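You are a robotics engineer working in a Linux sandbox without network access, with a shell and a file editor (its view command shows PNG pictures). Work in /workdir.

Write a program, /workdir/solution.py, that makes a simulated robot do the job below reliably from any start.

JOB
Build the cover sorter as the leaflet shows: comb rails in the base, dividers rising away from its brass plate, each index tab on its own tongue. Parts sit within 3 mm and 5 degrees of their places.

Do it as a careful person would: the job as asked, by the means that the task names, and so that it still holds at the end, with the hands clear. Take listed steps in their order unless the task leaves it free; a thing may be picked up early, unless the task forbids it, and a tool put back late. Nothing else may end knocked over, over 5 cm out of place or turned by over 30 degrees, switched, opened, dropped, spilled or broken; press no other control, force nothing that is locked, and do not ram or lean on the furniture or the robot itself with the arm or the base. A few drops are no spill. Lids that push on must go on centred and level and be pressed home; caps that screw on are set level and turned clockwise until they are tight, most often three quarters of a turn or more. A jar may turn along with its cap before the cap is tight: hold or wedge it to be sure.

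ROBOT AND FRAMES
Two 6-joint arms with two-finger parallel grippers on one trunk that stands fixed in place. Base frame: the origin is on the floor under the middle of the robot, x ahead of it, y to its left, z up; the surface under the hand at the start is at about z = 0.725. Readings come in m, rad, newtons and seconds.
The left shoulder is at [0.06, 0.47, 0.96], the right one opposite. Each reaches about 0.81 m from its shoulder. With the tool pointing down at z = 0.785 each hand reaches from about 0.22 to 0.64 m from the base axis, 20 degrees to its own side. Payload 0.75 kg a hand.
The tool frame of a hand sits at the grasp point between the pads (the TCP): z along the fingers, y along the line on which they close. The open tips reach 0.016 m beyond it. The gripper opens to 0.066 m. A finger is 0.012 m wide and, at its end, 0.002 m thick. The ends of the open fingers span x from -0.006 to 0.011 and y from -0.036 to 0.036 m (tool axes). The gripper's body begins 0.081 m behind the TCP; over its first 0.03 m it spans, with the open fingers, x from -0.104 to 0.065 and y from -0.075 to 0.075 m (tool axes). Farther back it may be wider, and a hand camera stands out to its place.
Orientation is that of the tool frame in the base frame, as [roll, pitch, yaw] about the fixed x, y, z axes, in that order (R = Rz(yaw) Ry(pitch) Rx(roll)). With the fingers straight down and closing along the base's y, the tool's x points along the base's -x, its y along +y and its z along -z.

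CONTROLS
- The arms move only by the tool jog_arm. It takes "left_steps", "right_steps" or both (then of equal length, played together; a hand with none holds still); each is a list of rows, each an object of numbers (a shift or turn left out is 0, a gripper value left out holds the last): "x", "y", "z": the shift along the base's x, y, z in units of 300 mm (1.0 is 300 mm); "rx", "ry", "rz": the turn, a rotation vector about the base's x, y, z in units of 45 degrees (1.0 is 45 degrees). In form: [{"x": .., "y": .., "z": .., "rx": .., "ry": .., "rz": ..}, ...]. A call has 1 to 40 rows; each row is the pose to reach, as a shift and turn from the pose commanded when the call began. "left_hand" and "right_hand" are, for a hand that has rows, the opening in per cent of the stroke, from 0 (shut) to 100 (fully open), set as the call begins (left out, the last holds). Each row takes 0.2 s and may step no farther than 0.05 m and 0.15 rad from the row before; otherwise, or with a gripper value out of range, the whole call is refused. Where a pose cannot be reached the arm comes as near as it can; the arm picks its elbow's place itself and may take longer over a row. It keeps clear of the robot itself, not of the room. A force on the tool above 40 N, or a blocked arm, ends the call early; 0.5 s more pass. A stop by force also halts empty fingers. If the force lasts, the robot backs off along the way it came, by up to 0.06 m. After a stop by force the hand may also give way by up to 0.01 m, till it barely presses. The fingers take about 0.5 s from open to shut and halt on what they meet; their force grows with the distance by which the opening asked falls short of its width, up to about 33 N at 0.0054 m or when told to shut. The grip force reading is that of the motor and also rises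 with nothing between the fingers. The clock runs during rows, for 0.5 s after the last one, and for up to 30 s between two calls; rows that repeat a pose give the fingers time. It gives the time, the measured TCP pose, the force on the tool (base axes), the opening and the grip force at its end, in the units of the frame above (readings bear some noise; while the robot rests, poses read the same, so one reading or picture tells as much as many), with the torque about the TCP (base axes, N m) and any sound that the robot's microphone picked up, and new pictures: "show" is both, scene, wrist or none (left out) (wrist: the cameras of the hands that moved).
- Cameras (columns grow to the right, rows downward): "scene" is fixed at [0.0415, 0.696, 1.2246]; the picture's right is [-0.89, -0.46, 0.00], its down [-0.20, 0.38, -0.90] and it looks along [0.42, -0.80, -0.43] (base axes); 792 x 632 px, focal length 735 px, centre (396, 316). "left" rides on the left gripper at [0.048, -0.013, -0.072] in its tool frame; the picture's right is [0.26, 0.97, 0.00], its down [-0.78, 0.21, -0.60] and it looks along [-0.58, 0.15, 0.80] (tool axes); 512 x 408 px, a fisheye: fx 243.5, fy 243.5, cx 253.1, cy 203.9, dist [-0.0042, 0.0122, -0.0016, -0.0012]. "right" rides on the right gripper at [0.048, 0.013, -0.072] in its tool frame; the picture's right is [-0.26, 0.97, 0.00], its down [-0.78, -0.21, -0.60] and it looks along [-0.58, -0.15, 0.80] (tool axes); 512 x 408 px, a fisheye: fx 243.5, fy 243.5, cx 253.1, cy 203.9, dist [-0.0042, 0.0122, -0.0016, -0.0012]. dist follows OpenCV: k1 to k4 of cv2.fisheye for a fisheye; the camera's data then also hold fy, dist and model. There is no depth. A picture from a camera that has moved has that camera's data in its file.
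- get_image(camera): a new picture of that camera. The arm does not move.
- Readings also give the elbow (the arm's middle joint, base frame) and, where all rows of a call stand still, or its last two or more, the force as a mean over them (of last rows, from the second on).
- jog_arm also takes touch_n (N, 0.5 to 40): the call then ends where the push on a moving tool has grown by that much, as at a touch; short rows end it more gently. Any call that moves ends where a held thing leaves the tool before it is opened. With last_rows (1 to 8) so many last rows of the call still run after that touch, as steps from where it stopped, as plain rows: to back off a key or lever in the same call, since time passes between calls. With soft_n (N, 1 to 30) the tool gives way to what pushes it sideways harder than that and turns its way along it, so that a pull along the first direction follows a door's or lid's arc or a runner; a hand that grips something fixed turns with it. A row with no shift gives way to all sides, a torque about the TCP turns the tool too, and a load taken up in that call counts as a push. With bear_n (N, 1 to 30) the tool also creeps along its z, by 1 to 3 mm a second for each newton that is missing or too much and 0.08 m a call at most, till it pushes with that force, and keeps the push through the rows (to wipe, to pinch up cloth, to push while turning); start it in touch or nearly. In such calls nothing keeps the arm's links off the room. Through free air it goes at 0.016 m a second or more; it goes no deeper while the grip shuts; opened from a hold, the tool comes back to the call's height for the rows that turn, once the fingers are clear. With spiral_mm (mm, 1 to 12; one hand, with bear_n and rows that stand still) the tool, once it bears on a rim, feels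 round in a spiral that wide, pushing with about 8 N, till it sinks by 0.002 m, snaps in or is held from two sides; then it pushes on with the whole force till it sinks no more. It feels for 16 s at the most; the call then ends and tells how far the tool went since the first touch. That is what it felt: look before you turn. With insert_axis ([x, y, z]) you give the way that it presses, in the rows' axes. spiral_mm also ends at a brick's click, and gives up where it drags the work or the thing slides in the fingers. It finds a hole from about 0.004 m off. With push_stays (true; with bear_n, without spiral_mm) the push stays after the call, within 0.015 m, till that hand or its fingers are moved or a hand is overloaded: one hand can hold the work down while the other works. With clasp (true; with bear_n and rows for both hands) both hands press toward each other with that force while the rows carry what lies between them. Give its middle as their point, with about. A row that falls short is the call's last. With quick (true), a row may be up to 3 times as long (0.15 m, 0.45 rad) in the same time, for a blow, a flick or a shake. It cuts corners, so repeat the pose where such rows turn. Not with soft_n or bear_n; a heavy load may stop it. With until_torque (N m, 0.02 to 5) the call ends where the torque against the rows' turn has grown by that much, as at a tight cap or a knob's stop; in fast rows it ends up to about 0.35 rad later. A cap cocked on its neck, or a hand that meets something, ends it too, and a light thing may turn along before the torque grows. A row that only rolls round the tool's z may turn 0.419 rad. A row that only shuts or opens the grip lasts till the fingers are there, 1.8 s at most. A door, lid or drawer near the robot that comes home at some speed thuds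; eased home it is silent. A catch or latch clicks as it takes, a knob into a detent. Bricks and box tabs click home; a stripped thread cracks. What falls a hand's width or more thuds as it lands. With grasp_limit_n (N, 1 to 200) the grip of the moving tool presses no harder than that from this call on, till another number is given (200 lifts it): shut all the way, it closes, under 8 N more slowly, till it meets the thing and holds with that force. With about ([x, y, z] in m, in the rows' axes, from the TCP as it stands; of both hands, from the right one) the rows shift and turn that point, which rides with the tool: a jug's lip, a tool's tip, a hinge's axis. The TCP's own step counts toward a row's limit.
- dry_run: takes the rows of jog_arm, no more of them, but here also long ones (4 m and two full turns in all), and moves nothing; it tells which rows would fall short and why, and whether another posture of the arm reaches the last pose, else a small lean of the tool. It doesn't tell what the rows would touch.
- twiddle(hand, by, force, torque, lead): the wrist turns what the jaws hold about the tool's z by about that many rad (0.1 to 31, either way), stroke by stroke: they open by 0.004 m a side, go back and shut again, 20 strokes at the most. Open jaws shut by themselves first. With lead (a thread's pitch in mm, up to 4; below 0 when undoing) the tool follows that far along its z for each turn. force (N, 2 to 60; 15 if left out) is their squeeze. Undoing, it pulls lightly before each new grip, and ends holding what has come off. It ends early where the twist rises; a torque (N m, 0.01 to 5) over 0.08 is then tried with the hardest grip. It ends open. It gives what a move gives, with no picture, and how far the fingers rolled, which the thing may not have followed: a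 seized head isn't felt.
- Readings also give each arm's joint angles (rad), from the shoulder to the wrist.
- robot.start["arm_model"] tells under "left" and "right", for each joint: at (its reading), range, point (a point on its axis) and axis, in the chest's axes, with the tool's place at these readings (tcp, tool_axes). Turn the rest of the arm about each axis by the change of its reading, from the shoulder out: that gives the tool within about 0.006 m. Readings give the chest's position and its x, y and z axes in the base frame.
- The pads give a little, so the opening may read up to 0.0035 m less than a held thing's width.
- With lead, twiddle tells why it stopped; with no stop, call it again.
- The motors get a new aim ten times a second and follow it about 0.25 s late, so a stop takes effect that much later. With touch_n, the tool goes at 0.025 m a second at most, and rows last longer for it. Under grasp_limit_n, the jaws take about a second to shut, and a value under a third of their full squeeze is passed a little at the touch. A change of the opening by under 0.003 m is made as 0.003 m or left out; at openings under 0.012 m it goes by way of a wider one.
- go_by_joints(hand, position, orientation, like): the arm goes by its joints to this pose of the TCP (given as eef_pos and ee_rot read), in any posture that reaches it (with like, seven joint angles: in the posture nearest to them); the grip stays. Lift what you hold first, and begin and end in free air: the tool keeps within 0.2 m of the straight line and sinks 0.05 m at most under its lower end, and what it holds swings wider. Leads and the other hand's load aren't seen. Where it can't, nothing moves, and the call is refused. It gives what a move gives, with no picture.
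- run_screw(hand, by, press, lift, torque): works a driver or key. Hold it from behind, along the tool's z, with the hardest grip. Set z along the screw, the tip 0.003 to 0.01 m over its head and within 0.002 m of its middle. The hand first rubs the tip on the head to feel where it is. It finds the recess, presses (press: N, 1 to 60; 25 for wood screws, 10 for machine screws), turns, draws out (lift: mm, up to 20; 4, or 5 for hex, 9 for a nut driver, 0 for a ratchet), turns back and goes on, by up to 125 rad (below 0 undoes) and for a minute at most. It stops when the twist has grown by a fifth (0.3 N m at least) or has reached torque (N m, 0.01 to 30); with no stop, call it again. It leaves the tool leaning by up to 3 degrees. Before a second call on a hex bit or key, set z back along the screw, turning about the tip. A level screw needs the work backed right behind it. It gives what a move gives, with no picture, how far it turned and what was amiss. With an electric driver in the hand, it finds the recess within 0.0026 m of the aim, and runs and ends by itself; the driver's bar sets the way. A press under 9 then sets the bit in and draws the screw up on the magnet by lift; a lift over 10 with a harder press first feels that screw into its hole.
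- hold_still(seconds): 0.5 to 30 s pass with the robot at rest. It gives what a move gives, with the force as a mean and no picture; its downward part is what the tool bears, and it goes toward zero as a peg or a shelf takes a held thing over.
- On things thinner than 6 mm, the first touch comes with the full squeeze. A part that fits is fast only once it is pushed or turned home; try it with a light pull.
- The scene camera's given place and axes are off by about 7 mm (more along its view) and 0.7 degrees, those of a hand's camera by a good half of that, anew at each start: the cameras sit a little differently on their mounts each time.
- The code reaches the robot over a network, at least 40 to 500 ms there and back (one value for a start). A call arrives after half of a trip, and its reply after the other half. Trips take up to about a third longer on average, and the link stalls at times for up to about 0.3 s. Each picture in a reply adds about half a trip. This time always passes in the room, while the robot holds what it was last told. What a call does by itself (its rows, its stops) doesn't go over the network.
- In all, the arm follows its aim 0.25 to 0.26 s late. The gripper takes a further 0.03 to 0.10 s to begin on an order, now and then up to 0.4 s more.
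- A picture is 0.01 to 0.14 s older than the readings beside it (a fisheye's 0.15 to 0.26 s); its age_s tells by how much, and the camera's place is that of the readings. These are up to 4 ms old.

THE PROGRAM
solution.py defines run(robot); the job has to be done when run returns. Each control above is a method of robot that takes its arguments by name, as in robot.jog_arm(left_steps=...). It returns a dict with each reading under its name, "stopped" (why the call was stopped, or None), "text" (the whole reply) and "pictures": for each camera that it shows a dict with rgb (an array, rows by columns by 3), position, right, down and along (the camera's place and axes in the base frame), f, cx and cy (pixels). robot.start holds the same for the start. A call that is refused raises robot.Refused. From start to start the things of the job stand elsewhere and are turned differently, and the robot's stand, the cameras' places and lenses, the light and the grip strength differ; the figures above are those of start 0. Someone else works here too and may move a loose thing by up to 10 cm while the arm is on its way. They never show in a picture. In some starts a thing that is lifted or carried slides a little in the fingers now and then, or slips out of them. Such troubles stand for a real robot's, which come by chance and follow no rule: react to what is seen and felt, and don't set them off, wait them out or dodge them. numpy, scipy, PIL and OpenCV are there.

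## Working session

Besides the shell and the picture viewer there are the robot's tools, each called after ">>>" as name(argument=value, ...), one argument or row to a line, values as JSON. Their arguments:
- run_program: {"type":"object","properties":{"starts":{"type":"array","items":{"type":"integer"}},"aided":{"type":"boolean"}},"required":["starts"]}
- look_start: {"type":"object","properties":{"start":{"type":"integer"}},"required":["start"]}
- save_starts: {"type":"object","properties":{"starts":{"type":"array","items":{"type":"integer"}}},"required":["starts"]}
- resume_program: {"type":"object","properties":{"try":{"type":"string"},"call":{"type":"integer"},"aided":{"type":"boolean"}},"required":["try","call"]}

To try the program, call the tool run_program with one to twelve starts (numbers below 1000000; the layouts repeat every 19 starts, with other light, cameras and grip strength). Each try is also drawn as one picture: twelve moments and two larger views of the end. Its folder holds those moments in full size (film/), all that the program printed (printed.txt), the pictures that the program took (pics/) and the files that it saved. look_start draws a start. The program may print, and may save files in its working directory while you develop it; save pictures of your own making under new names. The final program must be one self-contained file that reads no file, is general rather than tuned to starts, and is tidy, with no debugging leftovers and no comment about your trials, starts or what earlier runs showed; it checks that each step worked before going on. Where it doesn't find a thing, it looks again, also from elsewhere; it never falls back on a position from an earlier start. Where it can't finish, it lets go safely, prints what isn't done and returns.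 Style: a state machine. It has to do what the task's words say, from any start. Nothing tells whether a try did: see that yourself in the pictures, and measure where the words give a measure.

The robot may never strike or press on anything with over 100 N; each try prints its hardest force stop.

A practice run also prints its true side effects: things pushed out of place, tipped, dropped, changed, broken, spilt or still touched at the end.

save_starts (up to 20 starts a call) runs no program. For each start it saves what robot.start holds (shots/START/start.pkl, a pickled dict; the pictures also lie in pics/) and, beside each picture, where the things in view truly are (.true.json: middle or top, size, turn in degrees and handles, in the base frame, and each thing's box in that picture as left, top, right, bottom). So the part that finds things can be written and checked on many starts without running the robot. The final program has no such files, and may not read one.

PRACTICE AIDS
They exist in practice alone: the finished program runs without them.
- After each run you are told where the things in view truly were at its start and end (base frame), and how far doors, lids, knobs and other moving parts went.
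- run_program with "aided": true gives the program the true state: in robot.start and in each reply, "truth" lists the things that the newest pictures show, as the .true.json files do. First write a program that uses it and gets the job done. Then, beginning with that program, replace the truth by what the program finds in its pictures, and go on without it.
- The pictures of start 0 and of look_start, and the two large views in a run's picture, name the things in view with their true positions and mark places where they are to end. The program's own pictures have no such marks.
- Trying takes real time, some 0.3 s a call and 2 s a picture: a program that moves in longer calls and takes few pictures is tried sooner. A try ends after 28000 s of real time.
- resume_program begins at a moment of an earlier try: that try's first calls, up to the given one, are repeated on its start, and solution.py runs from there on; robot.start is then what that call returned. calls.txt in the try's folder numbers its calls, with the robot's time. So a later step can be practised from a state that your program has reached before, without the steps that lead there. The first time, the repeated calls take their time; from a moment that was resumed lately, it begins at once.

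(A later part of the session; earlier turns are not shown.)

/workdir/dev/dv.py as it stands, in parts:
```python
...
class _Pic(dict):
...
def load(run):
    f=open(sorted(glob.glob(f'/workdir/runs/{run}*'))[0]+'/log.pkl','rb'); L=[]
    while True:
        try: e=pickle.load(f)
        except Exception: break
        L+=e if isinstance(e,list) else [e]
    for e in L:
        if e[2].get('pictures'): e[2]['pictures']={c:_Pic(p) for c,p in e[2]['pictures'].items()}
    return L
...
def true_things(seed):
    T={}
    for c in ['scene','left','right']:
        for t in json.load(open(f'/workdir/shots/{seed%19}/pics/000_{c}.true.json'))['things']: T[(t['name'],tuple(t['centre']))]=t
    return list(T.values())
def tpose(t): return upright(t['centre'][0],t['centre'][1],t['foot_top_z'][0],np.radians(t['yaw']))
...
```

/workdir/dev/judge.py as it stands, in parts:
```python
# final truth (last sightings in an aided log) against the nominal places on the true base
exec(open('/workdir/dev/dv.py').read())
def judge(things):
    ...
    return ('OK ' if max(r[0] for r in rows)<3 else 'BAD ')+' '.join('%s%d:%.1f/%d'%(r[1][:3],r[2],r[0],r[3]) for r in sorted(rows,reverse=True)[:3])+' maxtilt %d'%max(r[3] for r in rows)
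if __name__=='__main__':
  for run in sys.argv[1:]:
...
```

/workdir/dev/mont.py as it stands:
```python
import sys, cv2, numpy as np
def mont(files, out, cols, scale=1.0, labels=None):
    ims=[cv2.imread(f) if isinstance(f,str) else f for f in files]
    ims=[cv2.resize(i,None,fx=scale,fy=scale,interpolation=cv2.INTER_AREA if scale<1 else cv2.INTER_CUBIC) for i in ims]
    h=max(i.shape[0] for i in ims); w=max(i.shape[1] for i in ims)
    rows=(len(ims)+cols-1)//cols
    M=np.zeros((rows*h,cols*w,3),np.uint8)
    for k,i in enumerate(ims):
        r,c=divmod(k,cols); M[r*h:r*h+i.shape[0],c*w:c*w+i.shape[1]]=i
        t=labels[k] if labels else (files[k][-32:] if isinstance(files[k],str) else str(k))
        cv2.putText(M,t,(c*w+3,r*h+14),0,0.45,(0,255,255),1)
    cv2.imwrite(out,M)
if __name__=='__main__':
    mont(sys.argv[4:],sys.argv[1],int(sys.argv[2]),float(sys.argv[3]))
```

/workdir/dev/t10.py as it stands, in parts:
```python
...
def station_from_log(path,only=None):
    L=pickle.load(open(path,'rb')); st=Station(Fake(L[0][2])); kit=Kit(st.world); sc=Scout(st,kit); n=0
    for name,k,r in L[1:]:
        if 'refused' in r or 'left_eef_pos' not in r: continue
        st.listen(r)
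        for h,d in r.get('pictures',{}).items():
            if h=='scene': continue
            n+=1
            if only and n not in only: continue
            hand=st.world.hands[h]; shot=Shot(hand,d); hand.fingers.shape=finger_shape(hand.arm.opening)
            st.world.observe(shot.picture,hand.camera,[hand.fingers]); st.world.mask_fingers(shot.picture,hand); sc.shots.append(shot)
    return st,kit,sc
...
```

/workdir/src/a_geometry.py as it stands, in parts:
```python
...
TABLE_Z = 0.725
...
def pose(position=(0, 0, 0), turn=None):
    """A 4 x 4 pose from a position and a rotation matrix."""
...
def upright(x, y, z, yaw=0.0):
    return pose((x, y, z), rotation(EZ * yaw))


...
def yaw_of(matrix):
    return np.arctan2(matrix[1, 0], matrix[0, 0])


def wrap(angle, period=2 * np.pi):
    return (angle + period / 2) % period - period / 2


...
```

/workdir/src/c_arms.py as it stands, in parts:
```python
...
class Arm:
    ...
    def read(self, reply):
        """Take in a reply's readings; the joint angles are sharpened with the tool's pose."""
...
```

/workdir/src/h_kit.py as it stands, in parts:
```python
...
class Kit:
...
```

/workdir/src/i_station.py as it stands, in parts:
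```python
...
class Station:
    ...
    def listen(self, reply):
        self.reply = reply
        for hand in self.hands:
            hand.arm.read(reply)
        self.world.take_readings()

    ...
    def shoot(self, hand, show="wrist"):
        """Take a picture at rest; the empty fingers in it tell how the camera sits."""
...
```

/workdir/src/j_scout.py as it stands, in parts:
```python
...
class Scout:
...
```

>>> run_program(
  starts=[85,54,44,26,21,37,72,75,93,59,34,71],
  aided=true,
)

```text
start 85: the program ran to its end; ended at 53 s after 22 calls; force stops 0; side effects: none; picture: runs/019_start85/film.png
truly, at the start (base frame, m): sorter base middle [0.483, 0.033, 0.735], turned -103.0 degrees; comb rail middle [0.41, 0.286, 0.759], turned -5.0 degrees; comb rail middle [0.406, 0.242, 0.759], turned -5.0 degrees; plywood divider middle [0.321, -0.232, 0.763], turned -87.0 degrees; plywood divider middle [0.283, -0.233, 0.773], turned -87.0 degrees; red index tab middle [0.473, 0.452, 0.738], turned -164.0 degrees; plywood divider middle [0.397, -0.228, 0.779], turned -87.0 degrees; orange index tab middle [0.518, 0.371, 0.738], turned 148.0 degrees; plywood divider middle [0.473, -0.225, 0.784], turned -87.0 degrees; yellow index tab middle [0.308, 0.066, 0.738], turned -124.0 degrees; plywood divider middle [0.359, -0.23, 0.79], turned -87.0 degrees; green index tab middle [0.724, 0.428, 0.738], turned 29.0 degrees; plywood divider middle [0.511, -0.223, 0.795], turned -87.0 degrees; blue index tab middle [0.566, 0.222, 0.738], turned 35.0 degrees; plywood divider middle [0.435, -0.226, 0.801], turned -87.0 degrees; purple index tab middle [0.539, 0.291, 0.738], turned -91.0 degrees
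truly, at the end (base frame, m): sorter base middle [0.483, 0.033, 0.735], turned -103.0 degrees; comb rail middle [0.41, 0.286, 0.759], turned -5.0 degrees; comb rail middle [0.406, 0.242, 0.759], turned -5.0 degrees; plywood divider middle [0.321, -0.232, 0.763], turned -87.0 degrees; plywood divider middle [0.283, -0.233, 0.773], turned -87.0 degrees; red index tab middle [0.473, 0.452, 0.738], turned -164.0 degrees; plywood divider middle [0.397, -0.228, 0.779], turned -87.0 degrees; orange index tab middle [0.518, 0.371, 0.738], turned 148.0 degrees; plywood divider middle [0.473, -0.225, 0.784], turned -87.0 degrees; yellow index tab middle [0.308, 0.066, 0.738], turned -124.0 degrees; plywood divider middle [0.359, -0.23, 0.79], turned -87.0 degrees; green index tab middle [0.724, 0.428, 0.738], turned 29.0 degrees; plywood divider middle [0.511, -0.223, 0.795], turned -87.0 degrees; blue index tab middle [0.566, 0.222, 0.738], turned 35.0 degrees; plywood divider middle [0.435, -0.226, 0.801], turned -87.0 degrees; purple index tab middle [0.539, 0.291, 0.738], turned -91.0 degrees
wall 57 cpu 2 MB 194

start 54: the program ran to its end; ended at 47 s after 22 calls; force stops 0; side effects: none; picture: runs/019_start54/film.png
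truly, at the start (base frame, m): sorter base middle [0.374, -0.041, 0.735], turned -174.0 degrees; comb rail middle [0.41, 0.234, 0.759], turned 25.0 degrees; comb rail middle [0.429, 0.195, 0.759], turned 25.0 degrees; plywood divider middle [0.394, -0.29, 0.763], turned -108.0 degrees; plywood divider middle [0.358, -0.278, 0.773], turned -108.0 degrees; red index tab middle [0.438, 0.333, 0.738], turned 49.0 degrees; plywood divider middle [0.466, -0.313, 0.779], turned -108.0 degrees; orange index tab middle [0.378, 0.409, 0.738], turned 65.0 degrees; plywood divider middle [0.539, -0.336, 0.784], turned -108.0 degrees; yellow index tab middle [0.536, -0.087, 0.738], turned 30.0 degrees; plywood divider middle [0.43, -0.301, 0.79], turned -108.0 degrees; green index tab middle [0.61, 0.24, 0.738], turned -126.0 degrees; plywood divider middle [0.575, -0.348, 0.795], turned -108.0 degrees; blue index tab middle [0.641, 0.429, 0.738], turned -160.0 degrees; plywood divider middle [0.503, -0.325, 0.801], turned -108.0 degrees; purple index tab middle [0.309, 0.136, 0.738], turned -86.0 degrees
truly, at the end (base frame, m): sorter base middle [0.374, -0.041, 0.735], turned -174.0 degrees; comb rail middle [0.41, 0.234, 0.759], turned 25.0 degrees; comb rail middle [0.429, 0.195, 0.759], turned 25.0 degrees; plywood divider middle [0.394, -0.29, 0.763], turned -108.0 degrees; plywood divider middle [0.358, -0.278, 0.773], turned -108.0 degrees; red index tab middle [0.438, 0.333, 0.738], turned 49.0 degrees; plywood divider middle [0.466, -0.313, 0.779], turned -108.0 degrees; orange index tab middle [0.378, 0.409, 0.738], turned 65.0 degrees; plywood divider middle [0.539, -0.336, 0.784], turned -108.0 degrees; yellow index tab middle [0.536, -0.087, 0.738], turned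 30.0 degrees; plywood divider middle [0.43, -0.301, 0.79], turned -108.0 degrees; green index tab middle [0.61, 0.24, 0.738], turned -126.0 degrees; plywood divider middle [0.575, -0.348, 0.795], turned -108.0 degrees; blue index tab middle [0.641, 0.429, 0.738], turned -160.0 degrees; plywood divider middle [0.503, -0.325, 0.801], turned -108.0 degrees; purple index tab middle [0.309, 0.136, 0.738], turned -86.0 degrees
wall 49 cpu 2 MB 194

start 44: the program ran to its end; ended at 54 s after 22 calls; force stops 0; side effects: none; picture: runs/019_start44/film.png
truly, at the start (base frame, m): sorter base middle [0.402, -0.04, 0.735], turned -90.0 degrees; comb rail middle [0.386, 0.158, 0.759], turned -4.0 degrees; comb rail middle [0.383, 0.114, 0.759], turned -4.0 degrees; plywood divider middle [0.338, -0.287, 0.763], turned -104.0 degrees; plywood divider middle [0.301, -0.278, 0.773], turned -104.0 degrees; red index tab middle [0.34, 0.346, 0.738], turned 136.0 degrees; plywood divider middle [0.411, -0.306, 0.779], turned -104.0 degrees; orange index tab middle [0.483, 0.282, 0.738], turned 177.0 degrees; plywood divider middle [0.485, -0.325, 0.784], turned -104.0 degrees; yellow index tab middle [0.539, 0.288, 0.738], turned 4.0 degrees; plywood divider middle [0.374, -0.297, 0.79], turned -104.0 degrees; green index tab middle [0.313, 0.243, 0.738], turned 121.0 degrees; plywood divider middle [0.522, -0.334, 0.795], turned -104.0 degrees; blue index tab middle [0.523, 0.193, 0.738], turned -76.0 degrees; plywood divider middle [0.448, -0.315, 0.801], turned -104.0 degrees; purple index tab middle [0.5, 0.346, 0.738], turned -84.0 degrees
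truly, at the end (base frame, m): sorter base middle [0.402, -0.04, 0.735], turned -90.0 degrees; comb rail middle [0.386, 0.158, 0.759], turned -4.0 degrees; comb rail middle [0.383, 0.114, 0.759], turned -4.0 degrees; plywood divider middle [0.338, -0.287, 0.763], turned -104.0 degrees; plywood divider middle [0.301, -0.278, 0.773], turned -104.0 degrees; red index tab middle [0.34, 0.346, 0.738], turned 136.0 degrees; plywood divider middle [0.411, -0.306, 0.779], turned -104.0 degrees; orange index tab middle [0.483, 0.282, 0.738], turned 177.0 degrees; plywood divider middle [0.485, -0.325, 0.784], turned -104.0 degrees; yellow index tab middle [0.539, 0.288, 0.738], turned 4.0 degrees; plywood divider middle [0.374, -0.297, 0.79], turned -104.0 degrees; green index tab middle [0.313, 0.243, 0.738], turned 121.0 degrees; plywood divider middle [0.522, -0.334, 0.795], turned -104.0 degrees; blue index tab middle [0.523, 0.193, 0.738], turned -76.0 degrees; plywood divider middle [0.448, -0.315, 0.801], turned -104.0 degrees; purple index tab middle [0.5, 0.346, 0.738], turned -84.0 degrees
wall 59 cpu 2 MB 195

start 26: the program ran to its end; ended at 49 s after 22 calls; force stops 0; side effects: none; picture: runs/019_start26/film.png
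truly, at the start (base frame, m): sorter base middle [0.481, -0.005, 0.735], turned -84.0 degrees; comb rail middle [0.426, 0.233, 0.759], turned 10.0 degrees; comb rail middle [0.434, 0.19, 0.759], turned 10.0 degrees; plywood divider middle [0.396, -0.266, 0.763], turned -110.0 degrees; plywood divider middle [0.36, -0.253, 0.773], turned -110.0 degrees; red index tab middle [0.51, 0.432, 0.738], turned -8.0 degrees; plywood divider middle [0.467, -0.292, 0.779], turned -110.0 degrees; orange index tab middle [0.573, 0.274, 0.738], turned 177.0 degrees; plywood divider middle [0.539, -0.317, 0.784], turned -110.0 degrees; yellow index tab middle [0.639, 0.341, 0.738], turned -133.0 degrees; plywood divider middle [0.431, -0.279, 0.79], turned -110.0 degrees; green index tab middle [0.275, 0.028, 0.738], turned -55.0 degrees; plywood divider middle [0.575, -0.33, 0.795], turned -110.0 degrees; blue index tab middle [0.378, 0.301, 0.738], turned -82.0 degrees; plywood divider middle [0.503, -0.305, 0.801], turned -110.0 degrees; purple index tab middle [0.289, 0.352, 0.738], turned 18.0 degrees
truly, at the end (base frame, m): sorter base middle [0.481, -0.005, 0.735], turned -84.0 degrees; comb rail middle [0.426, 0.233, 0.759], turned 10.0 degrees; comb rail middle [0.434, 0.19, 0.759], turned 10.0 degrees; plywood divider middle [0.396, -0.266, 0.763], turned -110.0 degrees; plywood divider middle [0.36, -0.253, 0.773], turned -110.0 degrees; red index tab middle [0.51, 0.432, 0.738], turned -8.0 degrees; plywood divider middle [0.467, -0.292, 0.779], turned -110.0 degrees; orange index tab middle [0.573, 0.274, 0.738], turned 177.0 degrees; plywood divider middle [0.539, -0.317, 0.784], turned -110.0 degrees; yellow index tab middle [0.639, 0.341, 0.738], turned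 -133.0 degrees; plywood divider middle [0.431, -0.279, 0.79], turned -110.0 degrees; green index tab middle [0.275, 0.028, 0.738], turned -55.0 degrees; plywood divider middle [0.575, -0.33, 0.795], turned -110.0 degrees; blue index tab middle [0.378, 0.301, 0.738], turned -82.0 degrees; plywood divider middle [0.503, -0.305, 0.801], turned -110.0 degrees; purple index tab middle [0.289, 0.352, 0.738], turned 18.0 degrees
wall 52 cpu 2 MB 195

start 21: the program ran to its end; ended at 51 s after 22 calls; force stops 0; side effects: none; picture: runs/019_start21/film.png
truly, at the start (base frame, m): sorter base middle [0.453, 0.043, 0.735], turned -92.0 degrees; comb rail middle [0.44, 0.257, 0.759], turned 0.0 degrees; comb rail middle [0.44, 0.213, 0.759], turned 0.0 degrees; plywood divider middle [0.354, -0.249, 0.763], turned -76.0 degrees; plywood divider middle [0.317, -0.258, 0.773], turned -76.0 degrees; red index tab middle [0.599, 0.177, 0.738], turned -95.0 degrees; plywood divider middle [0.428, -0.23, 0.779], turned -76.0 degrees; orange index tab middle [0.545, 0.341, 0.738], turned 51.0 degrees; plywood divider middle [0.501, -0.211, 0.784], turned -76.0 degrees; yellow index tab middle [0.308, 0.35, 0.738], turned 8.0 degrees; plywood divider middle [0.391, -0.239, 0.79], turned -76.0 degrees; green index tab middle [0.549, 0.477, 0.738], turned 33.0 degrees; plywood divider middle [0.538, -0.201, 0.795], turned -76.0 degrees; blue index tab middle [0.3, 0.174, 0.738], turned 126.0 degrees; plywood divider middle [0.465, -0.22, 0.801], turned -76.0 degrees; purple index tab middle [0.443, 0.35, 0.738], turned 169.0 degrees
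truly, at the end (base frame, m): sorter base middle [0.453, 0.043, 0.735], turned -92.0 degrees; comb rail middle [0.44, 0.257, 0.759], turned 0.0 degrees; comb rail middle [0.44, 0.213, 0.759], turned 0.0 degrees; plywood divider middle [0.354, -0.249, 0.763], turned -76.0 degrees; plywood divider middle [0.317, -0.258, 0.773], turned -76.0 degrees; red index tab middle [0.599, 0.177, 0.738], turned -95.0 degrees; plywood divider middle [0.428, -0.23, 0.779], turned -76.0 degrees; orange index tab middle [0.545, 0.341, 0.738], turned 51.0 degrees; plywood divider middle [0.501, -0.211, 0.784], turned -76.0 degrees; yellow index tab middle [0.308, 0.35, 0.738], turned 8.0 degrees; plywood divider middle [0.391, -0.239, 0.79], turned -76.0 degrees; green index tab middle [0.549, 0.477, 0.738], turned 33.0 degrees; plywood divider middle [0.538, -0.201, 0.795], turned -76.0 degrees; blue index tab middle [0.3, 0.174, 0.738], turned 126.0 degrees; plywood divider middle [0.465, -0.22, 0.801], turned -76.0 degrees; purple index tab middle [0.443, 0.35, 0.738], turned 169.0 degrees
wall 53 cpu 2 MB 194

start 37: the program ran to its end; ended at 44 s after 22 calls; force stops 0; side effects: none; picture: runs/019_start37/film.png
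truly, at the start (base frame, m): sorter base middle [0.466, -0.053, 0.735], turned -89.0 degrees; comb rail middle [0.515, 0.184, 0.759], turned 0.0 degrees; comb rail middle [0.515, 0.14, 0.759], turned 0.0 degrees; plywood divider middle [0.38, -0.316, 0.763], turned -85.0 degrees; plywood divider middle [0.342, -0.319, 0.773], turned -85.0 degrees; red index tab middle [0.542, 0.271, 0.738], turned 34.0 degrees; plywood divider middle [0.456, -0.309, 0.779], turned -85.0 degrees; orange index tab middle [0.462, 0.255, 0.738], turned 40.0 degrees; plywood divider middle [0.531, -0.302, 0.784], turned -85.0 degrees; yellow index tab middle [0.713, 0.274, 0.738], turned 120.0 degrees; plywood divider middle [0.418, -0.312, 0.79], turned -85.0 degrees; green index tab middle [0.672, 0.198, 0.738], turned 83.0 degrees; plywood divider middle [0.569, -0.298, 0.795], turned -85.0 degrees; blue index tab middle [0.44, 0.392, 0.738], turned 4.0 degrees; plywood divider middle [0.493, -0.305, 0.801], turned -85.0 degrees; purple index tab middle [0.353, 0.119, 0.738], turned 105.0 degrees
truly, at the end (base frame, m): sorter base middle [0.466, -0.053, 0.735], turned -89.0 degrees; comb rail middle [0.515, 0.184, 0.759], turned 0.0 degrees; comb rail middle [0.515, 0.14, 0.759], turned 0.0 degrees; plywood divider middle [0.38, -0.316, 0.763], turned -85.0 degrees; plywood divider middle [0.342, -0.319, 0.773], turned -85.0 degrees; red index tab middle [0.542, 0.271, 0.738], turned 34.0 degrees; plywood divider middle [0.456, -0.309, 0.779], turned -85.0 degrees; orange index tab middle [0.462, 0.255, 0.738], turned 40.0 degrees; plywood divider middle [0.531, -0.302, 0.784], turned -85.0 degrees; yellow index tab middle [0.713, 0.274, 0.738], turned 120.0 degrees; plywood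 divider middle [0.418, -0.312, 0.79], turned -85.0 degrees; green index tab middle [0.672, 0.198, 0.738], turned 83.0 degrees; plywood divider middle [0.569, -0.298, 0.795], turned -85.0 degrees; blue index tab middle [0.44, 0.392, 0.738], turned 4.0 degrees; plywood divider middle [0.493, -0.305, 0.801], turned -85.0 degrees; purple index tab middle [0.353, 0.119, 0.738], turned 105.0 degrees
wall 47 cpu 2 MB 196

start 72: the program ran to its end; ended at 46 s after 22 calls; force stops 0; side effects: none; picture: runs/019_start72/film.png
truly, at the start (base frame, m): sorter base middle [0.494, -0.064, 0.735], turned -88.0 degrees; comb rail middle [0.414, 0.148, 0.759], turned -9.0 degrees; comb rail middle [0.407, 0.104, 0.759], turned -9.0 degrees; plywood divider middle [0.344, -0.313, 0.763], turned -98.0 degrees; plywood divider middle [0.307, -0.307, 0.773], turned -98.0 degrees; red index tab middle [0.481, 0.385, 0.738], turned 67.0 degrees; plywood divider middle [0.42, -0.324, 0.779], turned -98.0 degrees; orange index tab middle [0.301, 0.231, 0.738], turned 128.0 degrees; plywood divider middle [0.495, -0.334, 0.784], turned -98.0 degrees; yellow index tab middle [0.469, 0.232, 0.738], turned -7.0 degrees; plywood divider middle [0.382, -0.318, 0.79], turned -98.0 degrees; green index tab middle [0.48, 0.295, 0.738], turned -38.0 degrees; plywood divider middle [0.532, -0.34, 0.795], turned -98.0 degrees; blue index tab middle [0.402, 0.253, 0.738], turned 162.0 degrees; plywood divider middle [0.457, -0.329, 0.801], turned -98.0 degrees; purple index tab middle [0.572, 0.325, 0.738], turned -81.0 degrees
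truly, at the end (base frame, m): sorter base middle [0.494, -0.064, 0.735], turned -88.0 degrees; comb rail middle [0.414, 0.148, 0.759], turned -9.0 degrees; comb rail middle [0.407, 0.104, 0.759], turned -9.0 degrees; plywood divider middle [0.344, -0.313, 0.763], turned -98.0 degrees; plywood divider middle [0.307, -0.307, 0.773], turned -98.0 degrees; red index tab middle [0.481, 0.385, 0.738], turned 67.0 degrees; plywood divider middle [0.42, -0.324, 0.779], turned -98.0 degrees; orange index tab middle [0.301, 0.231, 0.738], turned 128.0 degrees; plywood divider middle [0.495, -0.334, 0.784], turned -98.0 degrees; yellow index tab middle [0.469, 0.232, 0.738], turned -7.0 degrees; plywood divider middle [0.382, -0.318, 0.79], turned -98.0 degrees; green index tab middle [0.48, 0.295, 0.738], turned -38.0 degrees; plywood divider middle [0.532, -0.34, 0.795], turned -98.0 degrees; blue index tab middle [0.402, 0.253, 0.738], turned 162.0 degrees; plywood divider middle [0.457, -0.329, 0.801], turned -98.0 degrees; purple index tab middle [0.572, 0.325, 0.738], turned -81.0 degrees
wall 54 cpu 2 MB 194

start 75: the program ran to its end; ended at 52 s after 22 calls; force stops 0; side effects: none; picture: runs/019_start75/film.png
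truly, at the start (base frame, m): sorter base middle [0.466, -0.052, 0.735], turned -89.0 degrees; comb rail middle [0.515, 0.184, 0.759], turned 0.0 degrees; comb rail middle [0.515, 0.14, 0.759], turned 0.0 degrees; plywood divider middle [0.38, -0.316, 0.763], turned -85.0 degrees; plywood divider middle [0.342, -0.319, 0.773], turned -85.0 degrees; red index tab middle [0.542, 0.271, 0.738], turned 34.0 degrees; plywood divider middle [0.456, -0.309, 0.779], turned -85.0 degrees; orange index tab middle [0.462, 0.255, 0.738], turned 40.0 degrees; plywood divider middle [0.531, -0.302, 0.784], turned -85.0 degrees; yellow index tab middle [0.713, 0.274, 0.738], turned 120.0 degrees; plywood divider middle [0.418, -0.312, 0.79], turned -85.0 degrees; green index tab middle [0.672, 0.198, 0.738], turned 83.0 degrees; plywood divider middle [0.569, -0.298, 0.795], turned -85.0 degrees; blue index tab middle [0.44, 0.392, 0.738], turned 4.0 degrees; plywood divider middle [0.493, -0.305, 0.801], turned -85.0 degrees; purple index tab middle [0.353, 0.119, 0.738], turned 105.0 degrees
truly, at the end (base frame, m): sorter base middle [0.466, -0.052, 0.735], turned -89.0 degrees; comb rail middle [0.515, 0.184, 0.759], turned 0.0 degrees; comb rail middle [0.515, 0.14, 0.759], turned 0.0 degrees; plywood divider middle [0.38, -0.316, 0.763], turned -85.0 degrees; plywood divider middle [0.342, -0.319, 0.773], turned -85.0 degrees; red index tab middle [0.542, 0.271, 0.738], turned 34.0 degrees; plywood divider middle [0.456, -0.309, 0.779], turned -85.0 degrees; orange index tab middle [0.462, 0.255, 0.738], turned 40.0 degrees; plywood divider middle [0.531, -0.302, 0.784], turned -85.0 degrees; yellow index tab middle [0.713, 0.274, 0.738], turned 120.0 degrees; plywood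 divider middle [0.418, -0.312, 0.79], turned -85.0 degrees; green index tab middle [0.672, 0.198, 0.738], turned 83.0 degrees; plywood divider middle [0.569, -0.298, 0.795], turned -85.0 degrees; blue index tab middle [0.44, 0.392, 0.738], turned 4.0 degrees; plywood divider middle [0.493, -0.305, 0.801], turned -85.0 degrees; purple index tab middle [0.353, 0.119, 0.738], turned 105.0 degrees
wall 53 cpu 2 MB 193

start 93: the program ran to its end; ended at 44 s after 22 calls; force stops 0; side effects: none; picture: runs/019_start93/film.png
truly, at the start (base frame, m): sorter base middle [0.5, -0.06, 0.735], turned -2.0 degrees; comb rail middle [0.429, 0.186, 0.759], turned -8.0 degrees; comb rail middle [0.423, 0.142, 0.759], turned -8.0 degrees; plywood divider middle [0.34, -0.333, 0.763], turned -81.0 degrees; plywood divider middle [0.302, -0.339, 0.773], turned -81.0 degrees; red index tab middle [0.359, 0.019, 0.738], turned -51.0 degrees; plywood divider middle [0.415, -0.321, 0.779], turned -81.0 degrees; orange index tab middle [0.567, 0.104, 0.738], turned -26.0 degrees; plywood divider middle [0.49, -0.309, 0.784], turned -81.0 degrees; yellow index tab middle [0.421, 0.307, 0.738], turned 82.0 degrees; plywood divider middle [0.377, -0.327, 0.79], turned -81.0 degrees; green index tab middle [0.611, 0.278, 0.738], turned -27.0 degrees; plywood divider middle [0.527, -0.302, 0.795], turned -81.0 degrees; blue index tab middle [0.267, 0.225, 0.738], turned -76.0 degrees; plywood divider middle [0.452, -0.315, 0.801], turned -81.0 degrees; purple index tab middle [0.487, 0.282, 0.738], turned 137.0 degrees
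truly, at the end (base frame, m): sorter base middle [0.5, -0.06, 0.735], turned -2.0 degrees; comb rail middle [0.429, 0.186, 0.759], turned -8.0 degrees; comb rail middle [0.423, 0.142, 0.759], turned -8.0 degrees; plywood divider middle [0.34, -0.333, 0.763], turned -81.0 degrees; plywood divider middle [0.302, -0.339, 0.773], turned -81.0 degrees; red index tab middle [0.359, 0.019, 0.738], turned -51.0 degrees; plywood divider middle [0.415, -0.321, 0.779], turned -81.0 degrees; orange index tab middle [0.567, 0.104, 0.738], turned -26.0 degrees; plywood divider middle [0.49, -0.309, 0.784], turned -81.0 degrees; yellow index tab middle [0.421, 0.307, 0.738], turned 82.0 degrees; plywood divider middle [0.377, -0.327, 0.79], turned -81.0 degrees; green index tab middle [0.611, 0.278, 0.738], turned -27.0 degrees; plywood divider middle [0.527, -0.302, 0.795], turned -81.0 degrees; blue index tab middle [0.267, 0.225, 0.738], turned -76.0 degrees; plywood divider middle [0.452, -0.315, 0.801], turned -81.0 degrees; purple index tab middle [0.487, 0.282, 0.738], turned 137.0 degrees
wall 47 cpu 2 MB 195

start 59: the program ran to its end; ended at 51 s after 22 calls; force stops 0; side effects: none; picture: runs/019_start59/film.png
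truly, at the start (base frame, m): sorter base middle [0.453, 0.043, 0.735], turned -92.0 degrees; comb rail middle [0.44, 0.257, 0.759], turned 0.0 degrees; comb rail middle [0.44, 0.213, 0.759], turned 0.0 degrees; plywood divider middle [0.354, -0.249, 0.763], turned -76.0 degrees; plywood divider middle [0.317, -0.258, 0.773], turned -76.0 degrees; red index tab middle [0.599, 0.177, 0.738], turned -95.0 degrees; plywood divider middle [0.428, -0.23, 0.779], turned -76.0 degrees; orange index tab middle [0.545, 0.341, 0.738], turned 51.0 degrees; plywood divider middle [0.501, -0.211, 0.784], turned -76.0 degrees; yellow index tab middle [0.308, 0.35, 0.738], turned 8.0 degrees; plywood divider middle [0.391, -0.239, 0.79], turned -76.0 degrees; green index tab middle [0.549, 0.477, 0.738], turned 33.0 degrees; plywood divider middle [0.538, -0.201, 0.795], turned -76.0 degrees; blue index tab middle [0.3, 0.174, 0.738], turned 126.0 degrees; plywood divider middle [0.465, -0.22, 0.801], turned -76.0 degrees; purple index tab middle [0.443, 0.35, 0.738], turned 169.0 degrees
truly, at the end (base frame, m): sorter base middle [0.453, 0.043, 0.735], turned -92.0 degrees; comb rail middle [0.44, 0.257, 0.759], turned 0.0 degrees; comb rail middle [0.44, 0.213, 0.759], turned 0.0 degrees; plywood divider middle [0.354, -0.249, 0.763], turned -76.0 degrees; plywood divider middle [0.317, -0.258, 0.773], turned -76.0 degrees; red index tab middle [0.599, 0.177, 0.738], turned -95.0 degrees; plywood divider middle [0.428, -0.23, 0.779], turned -76.0 degrees; orange index tab middle [0.545, 0.341, 0.738], turned 51.0 degrees; plywood divider middle [0.501, -0.211, 0.784], turned -76.0 degrees; yellow index tab middle [0.308, 0.35, 0.738], turned 8.0 degrees; plywood divider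 middle [0.391, -0.239, 0.79], turned -76.0 degrees; green index tab middle [0.549, 0.477, 0.738], turned 33.0 degrees; plywood divider middle [0.538, -0.201, 0.795], turned -76.0 degrees; blue index tab middle [0.3, 0.174, 0.738], turned 126.0 degrees; plywood divider middle [0.465, -0.22, 0.801], turned -76.0 degrees; purple index tab middle [0.443, 0.35, 0.738], turned 169.0 degrees
wall 49 cpu 2 MB 195

start 34: the program ran to its end; ended at 46 s after 22 calls; force stops 0; side effects: none; picture: runs/019_start34/film.png
truly, at the start (base frame, m): sorter base middle [0.494, -0.064, 0.735], turned -88.0 degrees; comb rail middle [0.414, 0.148, 0.759], turned -9.0 degrees; comb rail middle [0.407, 0.104, 0.759], turned -9.0 degrees; plywood divider middle [0.344, -0.313, 0.763], turned -98.0 degrees; plywood divider middle [0.307, -0.307, 0.773], turned -98.0 degrees; red index tab middle [0.481, 0.385, 0.738], turned 67.0 degrees; plywood divider middle [0.42, -0.324, 0.779], turned -98.0 degrees; orange index tab middle [0.301, 0.231, 0.738], turned 128.0 degrees; plywood divider middle [0.495, -0.334, 0.784], turned -98.0 degrees; yellow index tab middle [0.469, 0.232, 0.738], turned -7.0 degrees; plywood divider middle [0.382, -0.318, 0.79], turned -98.0 degrees; green index tab middle [0.48, 0.295, 0.738], turned -38.0 degrees; plywood divider middle [0.532, -0.34, 0.795], turned -98.0 degrees; blue index tab middle [0.402, 0.253, 0.738], turned 162.0 degrees; plywood divider middle [0.457, -0.329, 0.801], turned -98.0 degrees; purple index tab middle [0.572, 0.325, 0.738], turned -81.0 degrees
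truly, at the end (base frame, m): sorter base middle [0.494, -0.064, 0.735], turned -88.0 degrees; comb rail middle [0.414, 0.148, 0.759], turned -9.0 degrees; comb rail middle [0.407, 0.104, 0.759], turned -9.0 degrees; plywood divider middle [0.344, -0.313, 0.763], turned -98.0 degrees; plywood divider middle [0.307, -0.307, 0.773], turned -98.0 degrees; red index tab middle [0.481, 0.385, 0.738], turned 67.0 degrees; plywood divider middle [0.42, -0.324, 0.779], turned -98.0 degrees; orange index tab middle [0.301, 0.231, 0.738], turned 128.0 degrees; plywood divider middle [0.495, -0.334, 0.784], turned -98.0 degrees; yellow index tab middle [0.469, 0.232, 0.738], turned -7.0 degrees; plywood divider middle [0.382, -0.318, 0.79], turned -98.0 degrees; green index tab middle [0.48, 0.295, 0.738], turned -38.0 degrees; plywood divider middle [0.532, -0.34, 0.795], turned -98.0 degrees; blue index tab middle [0.402, 0.253, 0.738], turned 162.0 degrees; plywood divider middle [0.457, -0.329, 0.801], turned -98.0 degrees; purple index tab middle [0.572, 0.325, 0.738], turned -81.0 degrees
wall 50 cpu 2 MB 192

start 71: the program ran to its end; ended at 44 s after 22 calls; force stops 0; side effects: none; picture: runs/019_start71/film.png
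truly, at the start (base frame, m): sorter base middle [0.381, -0.093, 0.735], turned -86.0 degrees; comb rail middle [0.39, 0.122, 0.759], turned -7.0 degrees; comb rail middle [0.385, 0.078, 0.759], turned -7.0 degrees; plywood divider middle [0.319, -0.349, 0.763], turned -92.0 degrees; plywood divider middle [0.281, -0.348, 0.773], turned -92.0 degrees; red index tab middle [0.327, 0.22, 0.738], turned -94.0 degrees; plywood divider middle [0.395, -0.351, 0.779], turned -92.0 degrees; orange index tab middle [0.578, 0.282, 0.738], turned 115.0 degrees; plywood divider middle [0.471, -0.353, 0.784], turned -92.0 degrees; yellow index tab middle [0.363, 0.231, 0.738], turned 104.0 degrees; plywood divider middle [0.357, -0.35, 0.79], turned -92.0 degrees; green index tab middle [0.482, 0.308, 0.738], turned -166.0 degrees; plywood divider middle [0.509, -0.354, 0.795], turned -92.0 degrees; blue index tab middle [0.468, 0.183, 0.738], turned 94.0 degrees; plywood divider middle [0.433, -0.352, 0.801], turned -92.0 degrees; purple index tab middle [0.4, 0.317, 0.738], turned 116.0 degrees
truly, at the end (base frame, m): sorter base middle [0.381, -0.093, 0.735], turned -86.0 degrees; comb rail middle [0.39, 0.122, 0.759], turned -7.0 degrees; comb rail middle [0.385, 0.078, 0.759], turned -7.0 degrees; plywood divider middle [0.319, -0.349, 0.763], turned -92.0 degrees; plywood divider middle [0.281, -0.348, 0.773], turned -92.0 degrees; red index tab middle [0.327, 0.22, 0.738], turned -94.0 degrees; plywood divider middle [0.395, -0.351, 0.779], turned -92.0 degrees; orange index tab middle [0.578, 0.282, 0.738], turned 115.0 degrees; plywood divider middle [0.471, -0.353, 0.784], turned -92.0 degrees; yellow index tab middle [0.363, 0.231, 0.738], turned 104.0 degrees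; plywood divider middle [0.357, -0.35, 0.79], turned -92.0 degrees; green index tab middle [0.482, 0.308, 0.738], turned -166.0 degrees; plywood divider middle [0.509, -0.354, 0.795], turned -92.0 degrees; blue index tab middle [0.468, 0.183, 0.738], turned 94.0 degrees; plywood divider middle [0.433, -0.352, 0.801], turned -92.0 degrees; purple index tab middle [0.4, 0.317, 0.738], turned 116.0 degrees
wall 45 cpu 2 MB 196
```

```bash
cd /workdir && export OMP_NUM_THREADS=1 && cat > dev/sv.py <<'E'
# survey packs: the calls of a first survey; helpers to rebuild a station from one
exec(open('/workdir/dev/dv.py').read())
import os,re
def pack(run):
    L=load(run); out=[L[0]]; n=0
    for e in L[1:]:
        if 'refused' in e[2] or 'left_eef_pos' not in e[2]: continue
        P=[c for c in (e[2].get('pictures') or {}) if c!='scene']
        if P:
            n+=1
            if run.startswith('008') and n not in (2,3,5,6,8,9,10,11,13): continue
            if not run.startswith('008') and (n>8 or e[1].get('show')=='both'): break
        out.append(e)
    def plain(r):
        r=dict(r)
        if r.get('pictures'): r['pictures']={c:dict(p,rgb=cv2.imencode('.png',np.ascontiguousarray(p['rgb']))[1]) for c,p in r['pictures'].items()}
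        return r
    pickle.dump([(e[0],e[1],plain(e[2])) for e in out],open(f'/workdir/packs/{run}.pkl','wb'))
class Fake:
    def __init__(s,start): s.start=start
def unpack(run):
    L=pickle.load(open(f'/workdir/packs/{run}.pkl','rb'))
    for e in L:
        if e[2].get('pictures'): e[2]['pictures']={c:_Pic(p) for c,p in e[2]['pictures'].items()}
    st=Station(Fake(L[0][2])); kit=Kit(st.world); sc=Scout(st,kit)
    for name,k,r in L[1:]:
        st.listen(r)
        for h in (r.get('pictures') or {}):
            if h=='scene': continue
            hand=st.world.hands[h]; hand.drive.in_step=True; send=hand.drive.send; hand.drive.send=lambda *a,**k:None
            sc.shots.append(st.shoot(hand)); hand.drive.send=send
    return st,kit,sc
def seed_of(run): return int(re.search(r'start(\d+)',run).group(1))
def all_things(seed):
    T={}
    for k in range(5):
        for c in ['scene','left','right']:
            for t in json.load(open(f'/workdir/shots/{seed%19+19*k}/pics/000_{c}.true.json'))['things']: T[(t['name'],tuple(np.round(np.array(t['centre'])*100+.25)))]=t
    return list(T.values())
def errs(seed,kit):
    T=all_things(seed); out={}
    def e(P,Q,per): return (1000*np.linalg.norm(P[:2,3]-Q[:2,3]),abs(np.degrees(wrap(yaw_of(P)-yaw_of(Q),per))))
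    out['base']=e(kit.base.pose(),tpose([t for t in T if 'base' in t['name']][0]),np.pi) if kit.base.present else None
    T1=true_things(seed)
    for rack,key,per in((kit.rail_rack,'rail',np.pi),(kit.divider_rack,'divider',2*np.pi)):
        R=[tpose(t) for t in T1 if key in t['name']]; c=np.mean([d[:3,3] for d in R],0)
        out[key]=e(rack.pose(),upright(c[0],c[1],TABLE_Z,yaw_of(R[0])),per) if rack.present else None
    for tab in kit.tabs:
        t=[t for t in T if t['name'].startswith(tab.colour)]
        out[tab.colour]=e(tab.body.pose(),tpose(t[0]),np.pi) if tab.body.present else None
    return out
PACKS=sorted(os.path.basename(p)[:-4] for p in glob.glob('/workdir/packs/*.pkl'))
if __name__=='__main__' and sys.argv[1:2]==['pack']:
    for run in sys.argv[2:]:
        run=run.split('/')[-1]
        try: pack(run)
        except Exception as e: print(run,repr(e))
E
mkdir -p packs && python dev/sv.py pack runs/019_* runs/014_* runs/013_* runs/008_*; ls packs | wc -l
python - <<'E'
exec(open('/workdir/dev/sv.py').read())
ims=[];lab=[]
for r in ['019_start85','019_start54','019_start26','019_start44']:
    st,kit,sc=unpack(r)
    for k in (0,2,3,5): ims.append(sc.shots[k].picture.rgb[...,::-1].copy()); lab.append(f'{r} {k}/{len(sc.shots)}')
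mont(ims,'/tmp/a.png',4,0.95,lab)
E
```

```text
014_start21 FileNotFoundError(2, 'No such file or directory')
014_start25 FileNotFoundError(2, 'No such file or directory')
014_start26 FileNotFoundError(2, 'No such file or directory')
014_start27 FileNotFoundError(2, 'No such file or directory')
014_start32 FileNotFoundError(2, 'No such file or directory')
37
```

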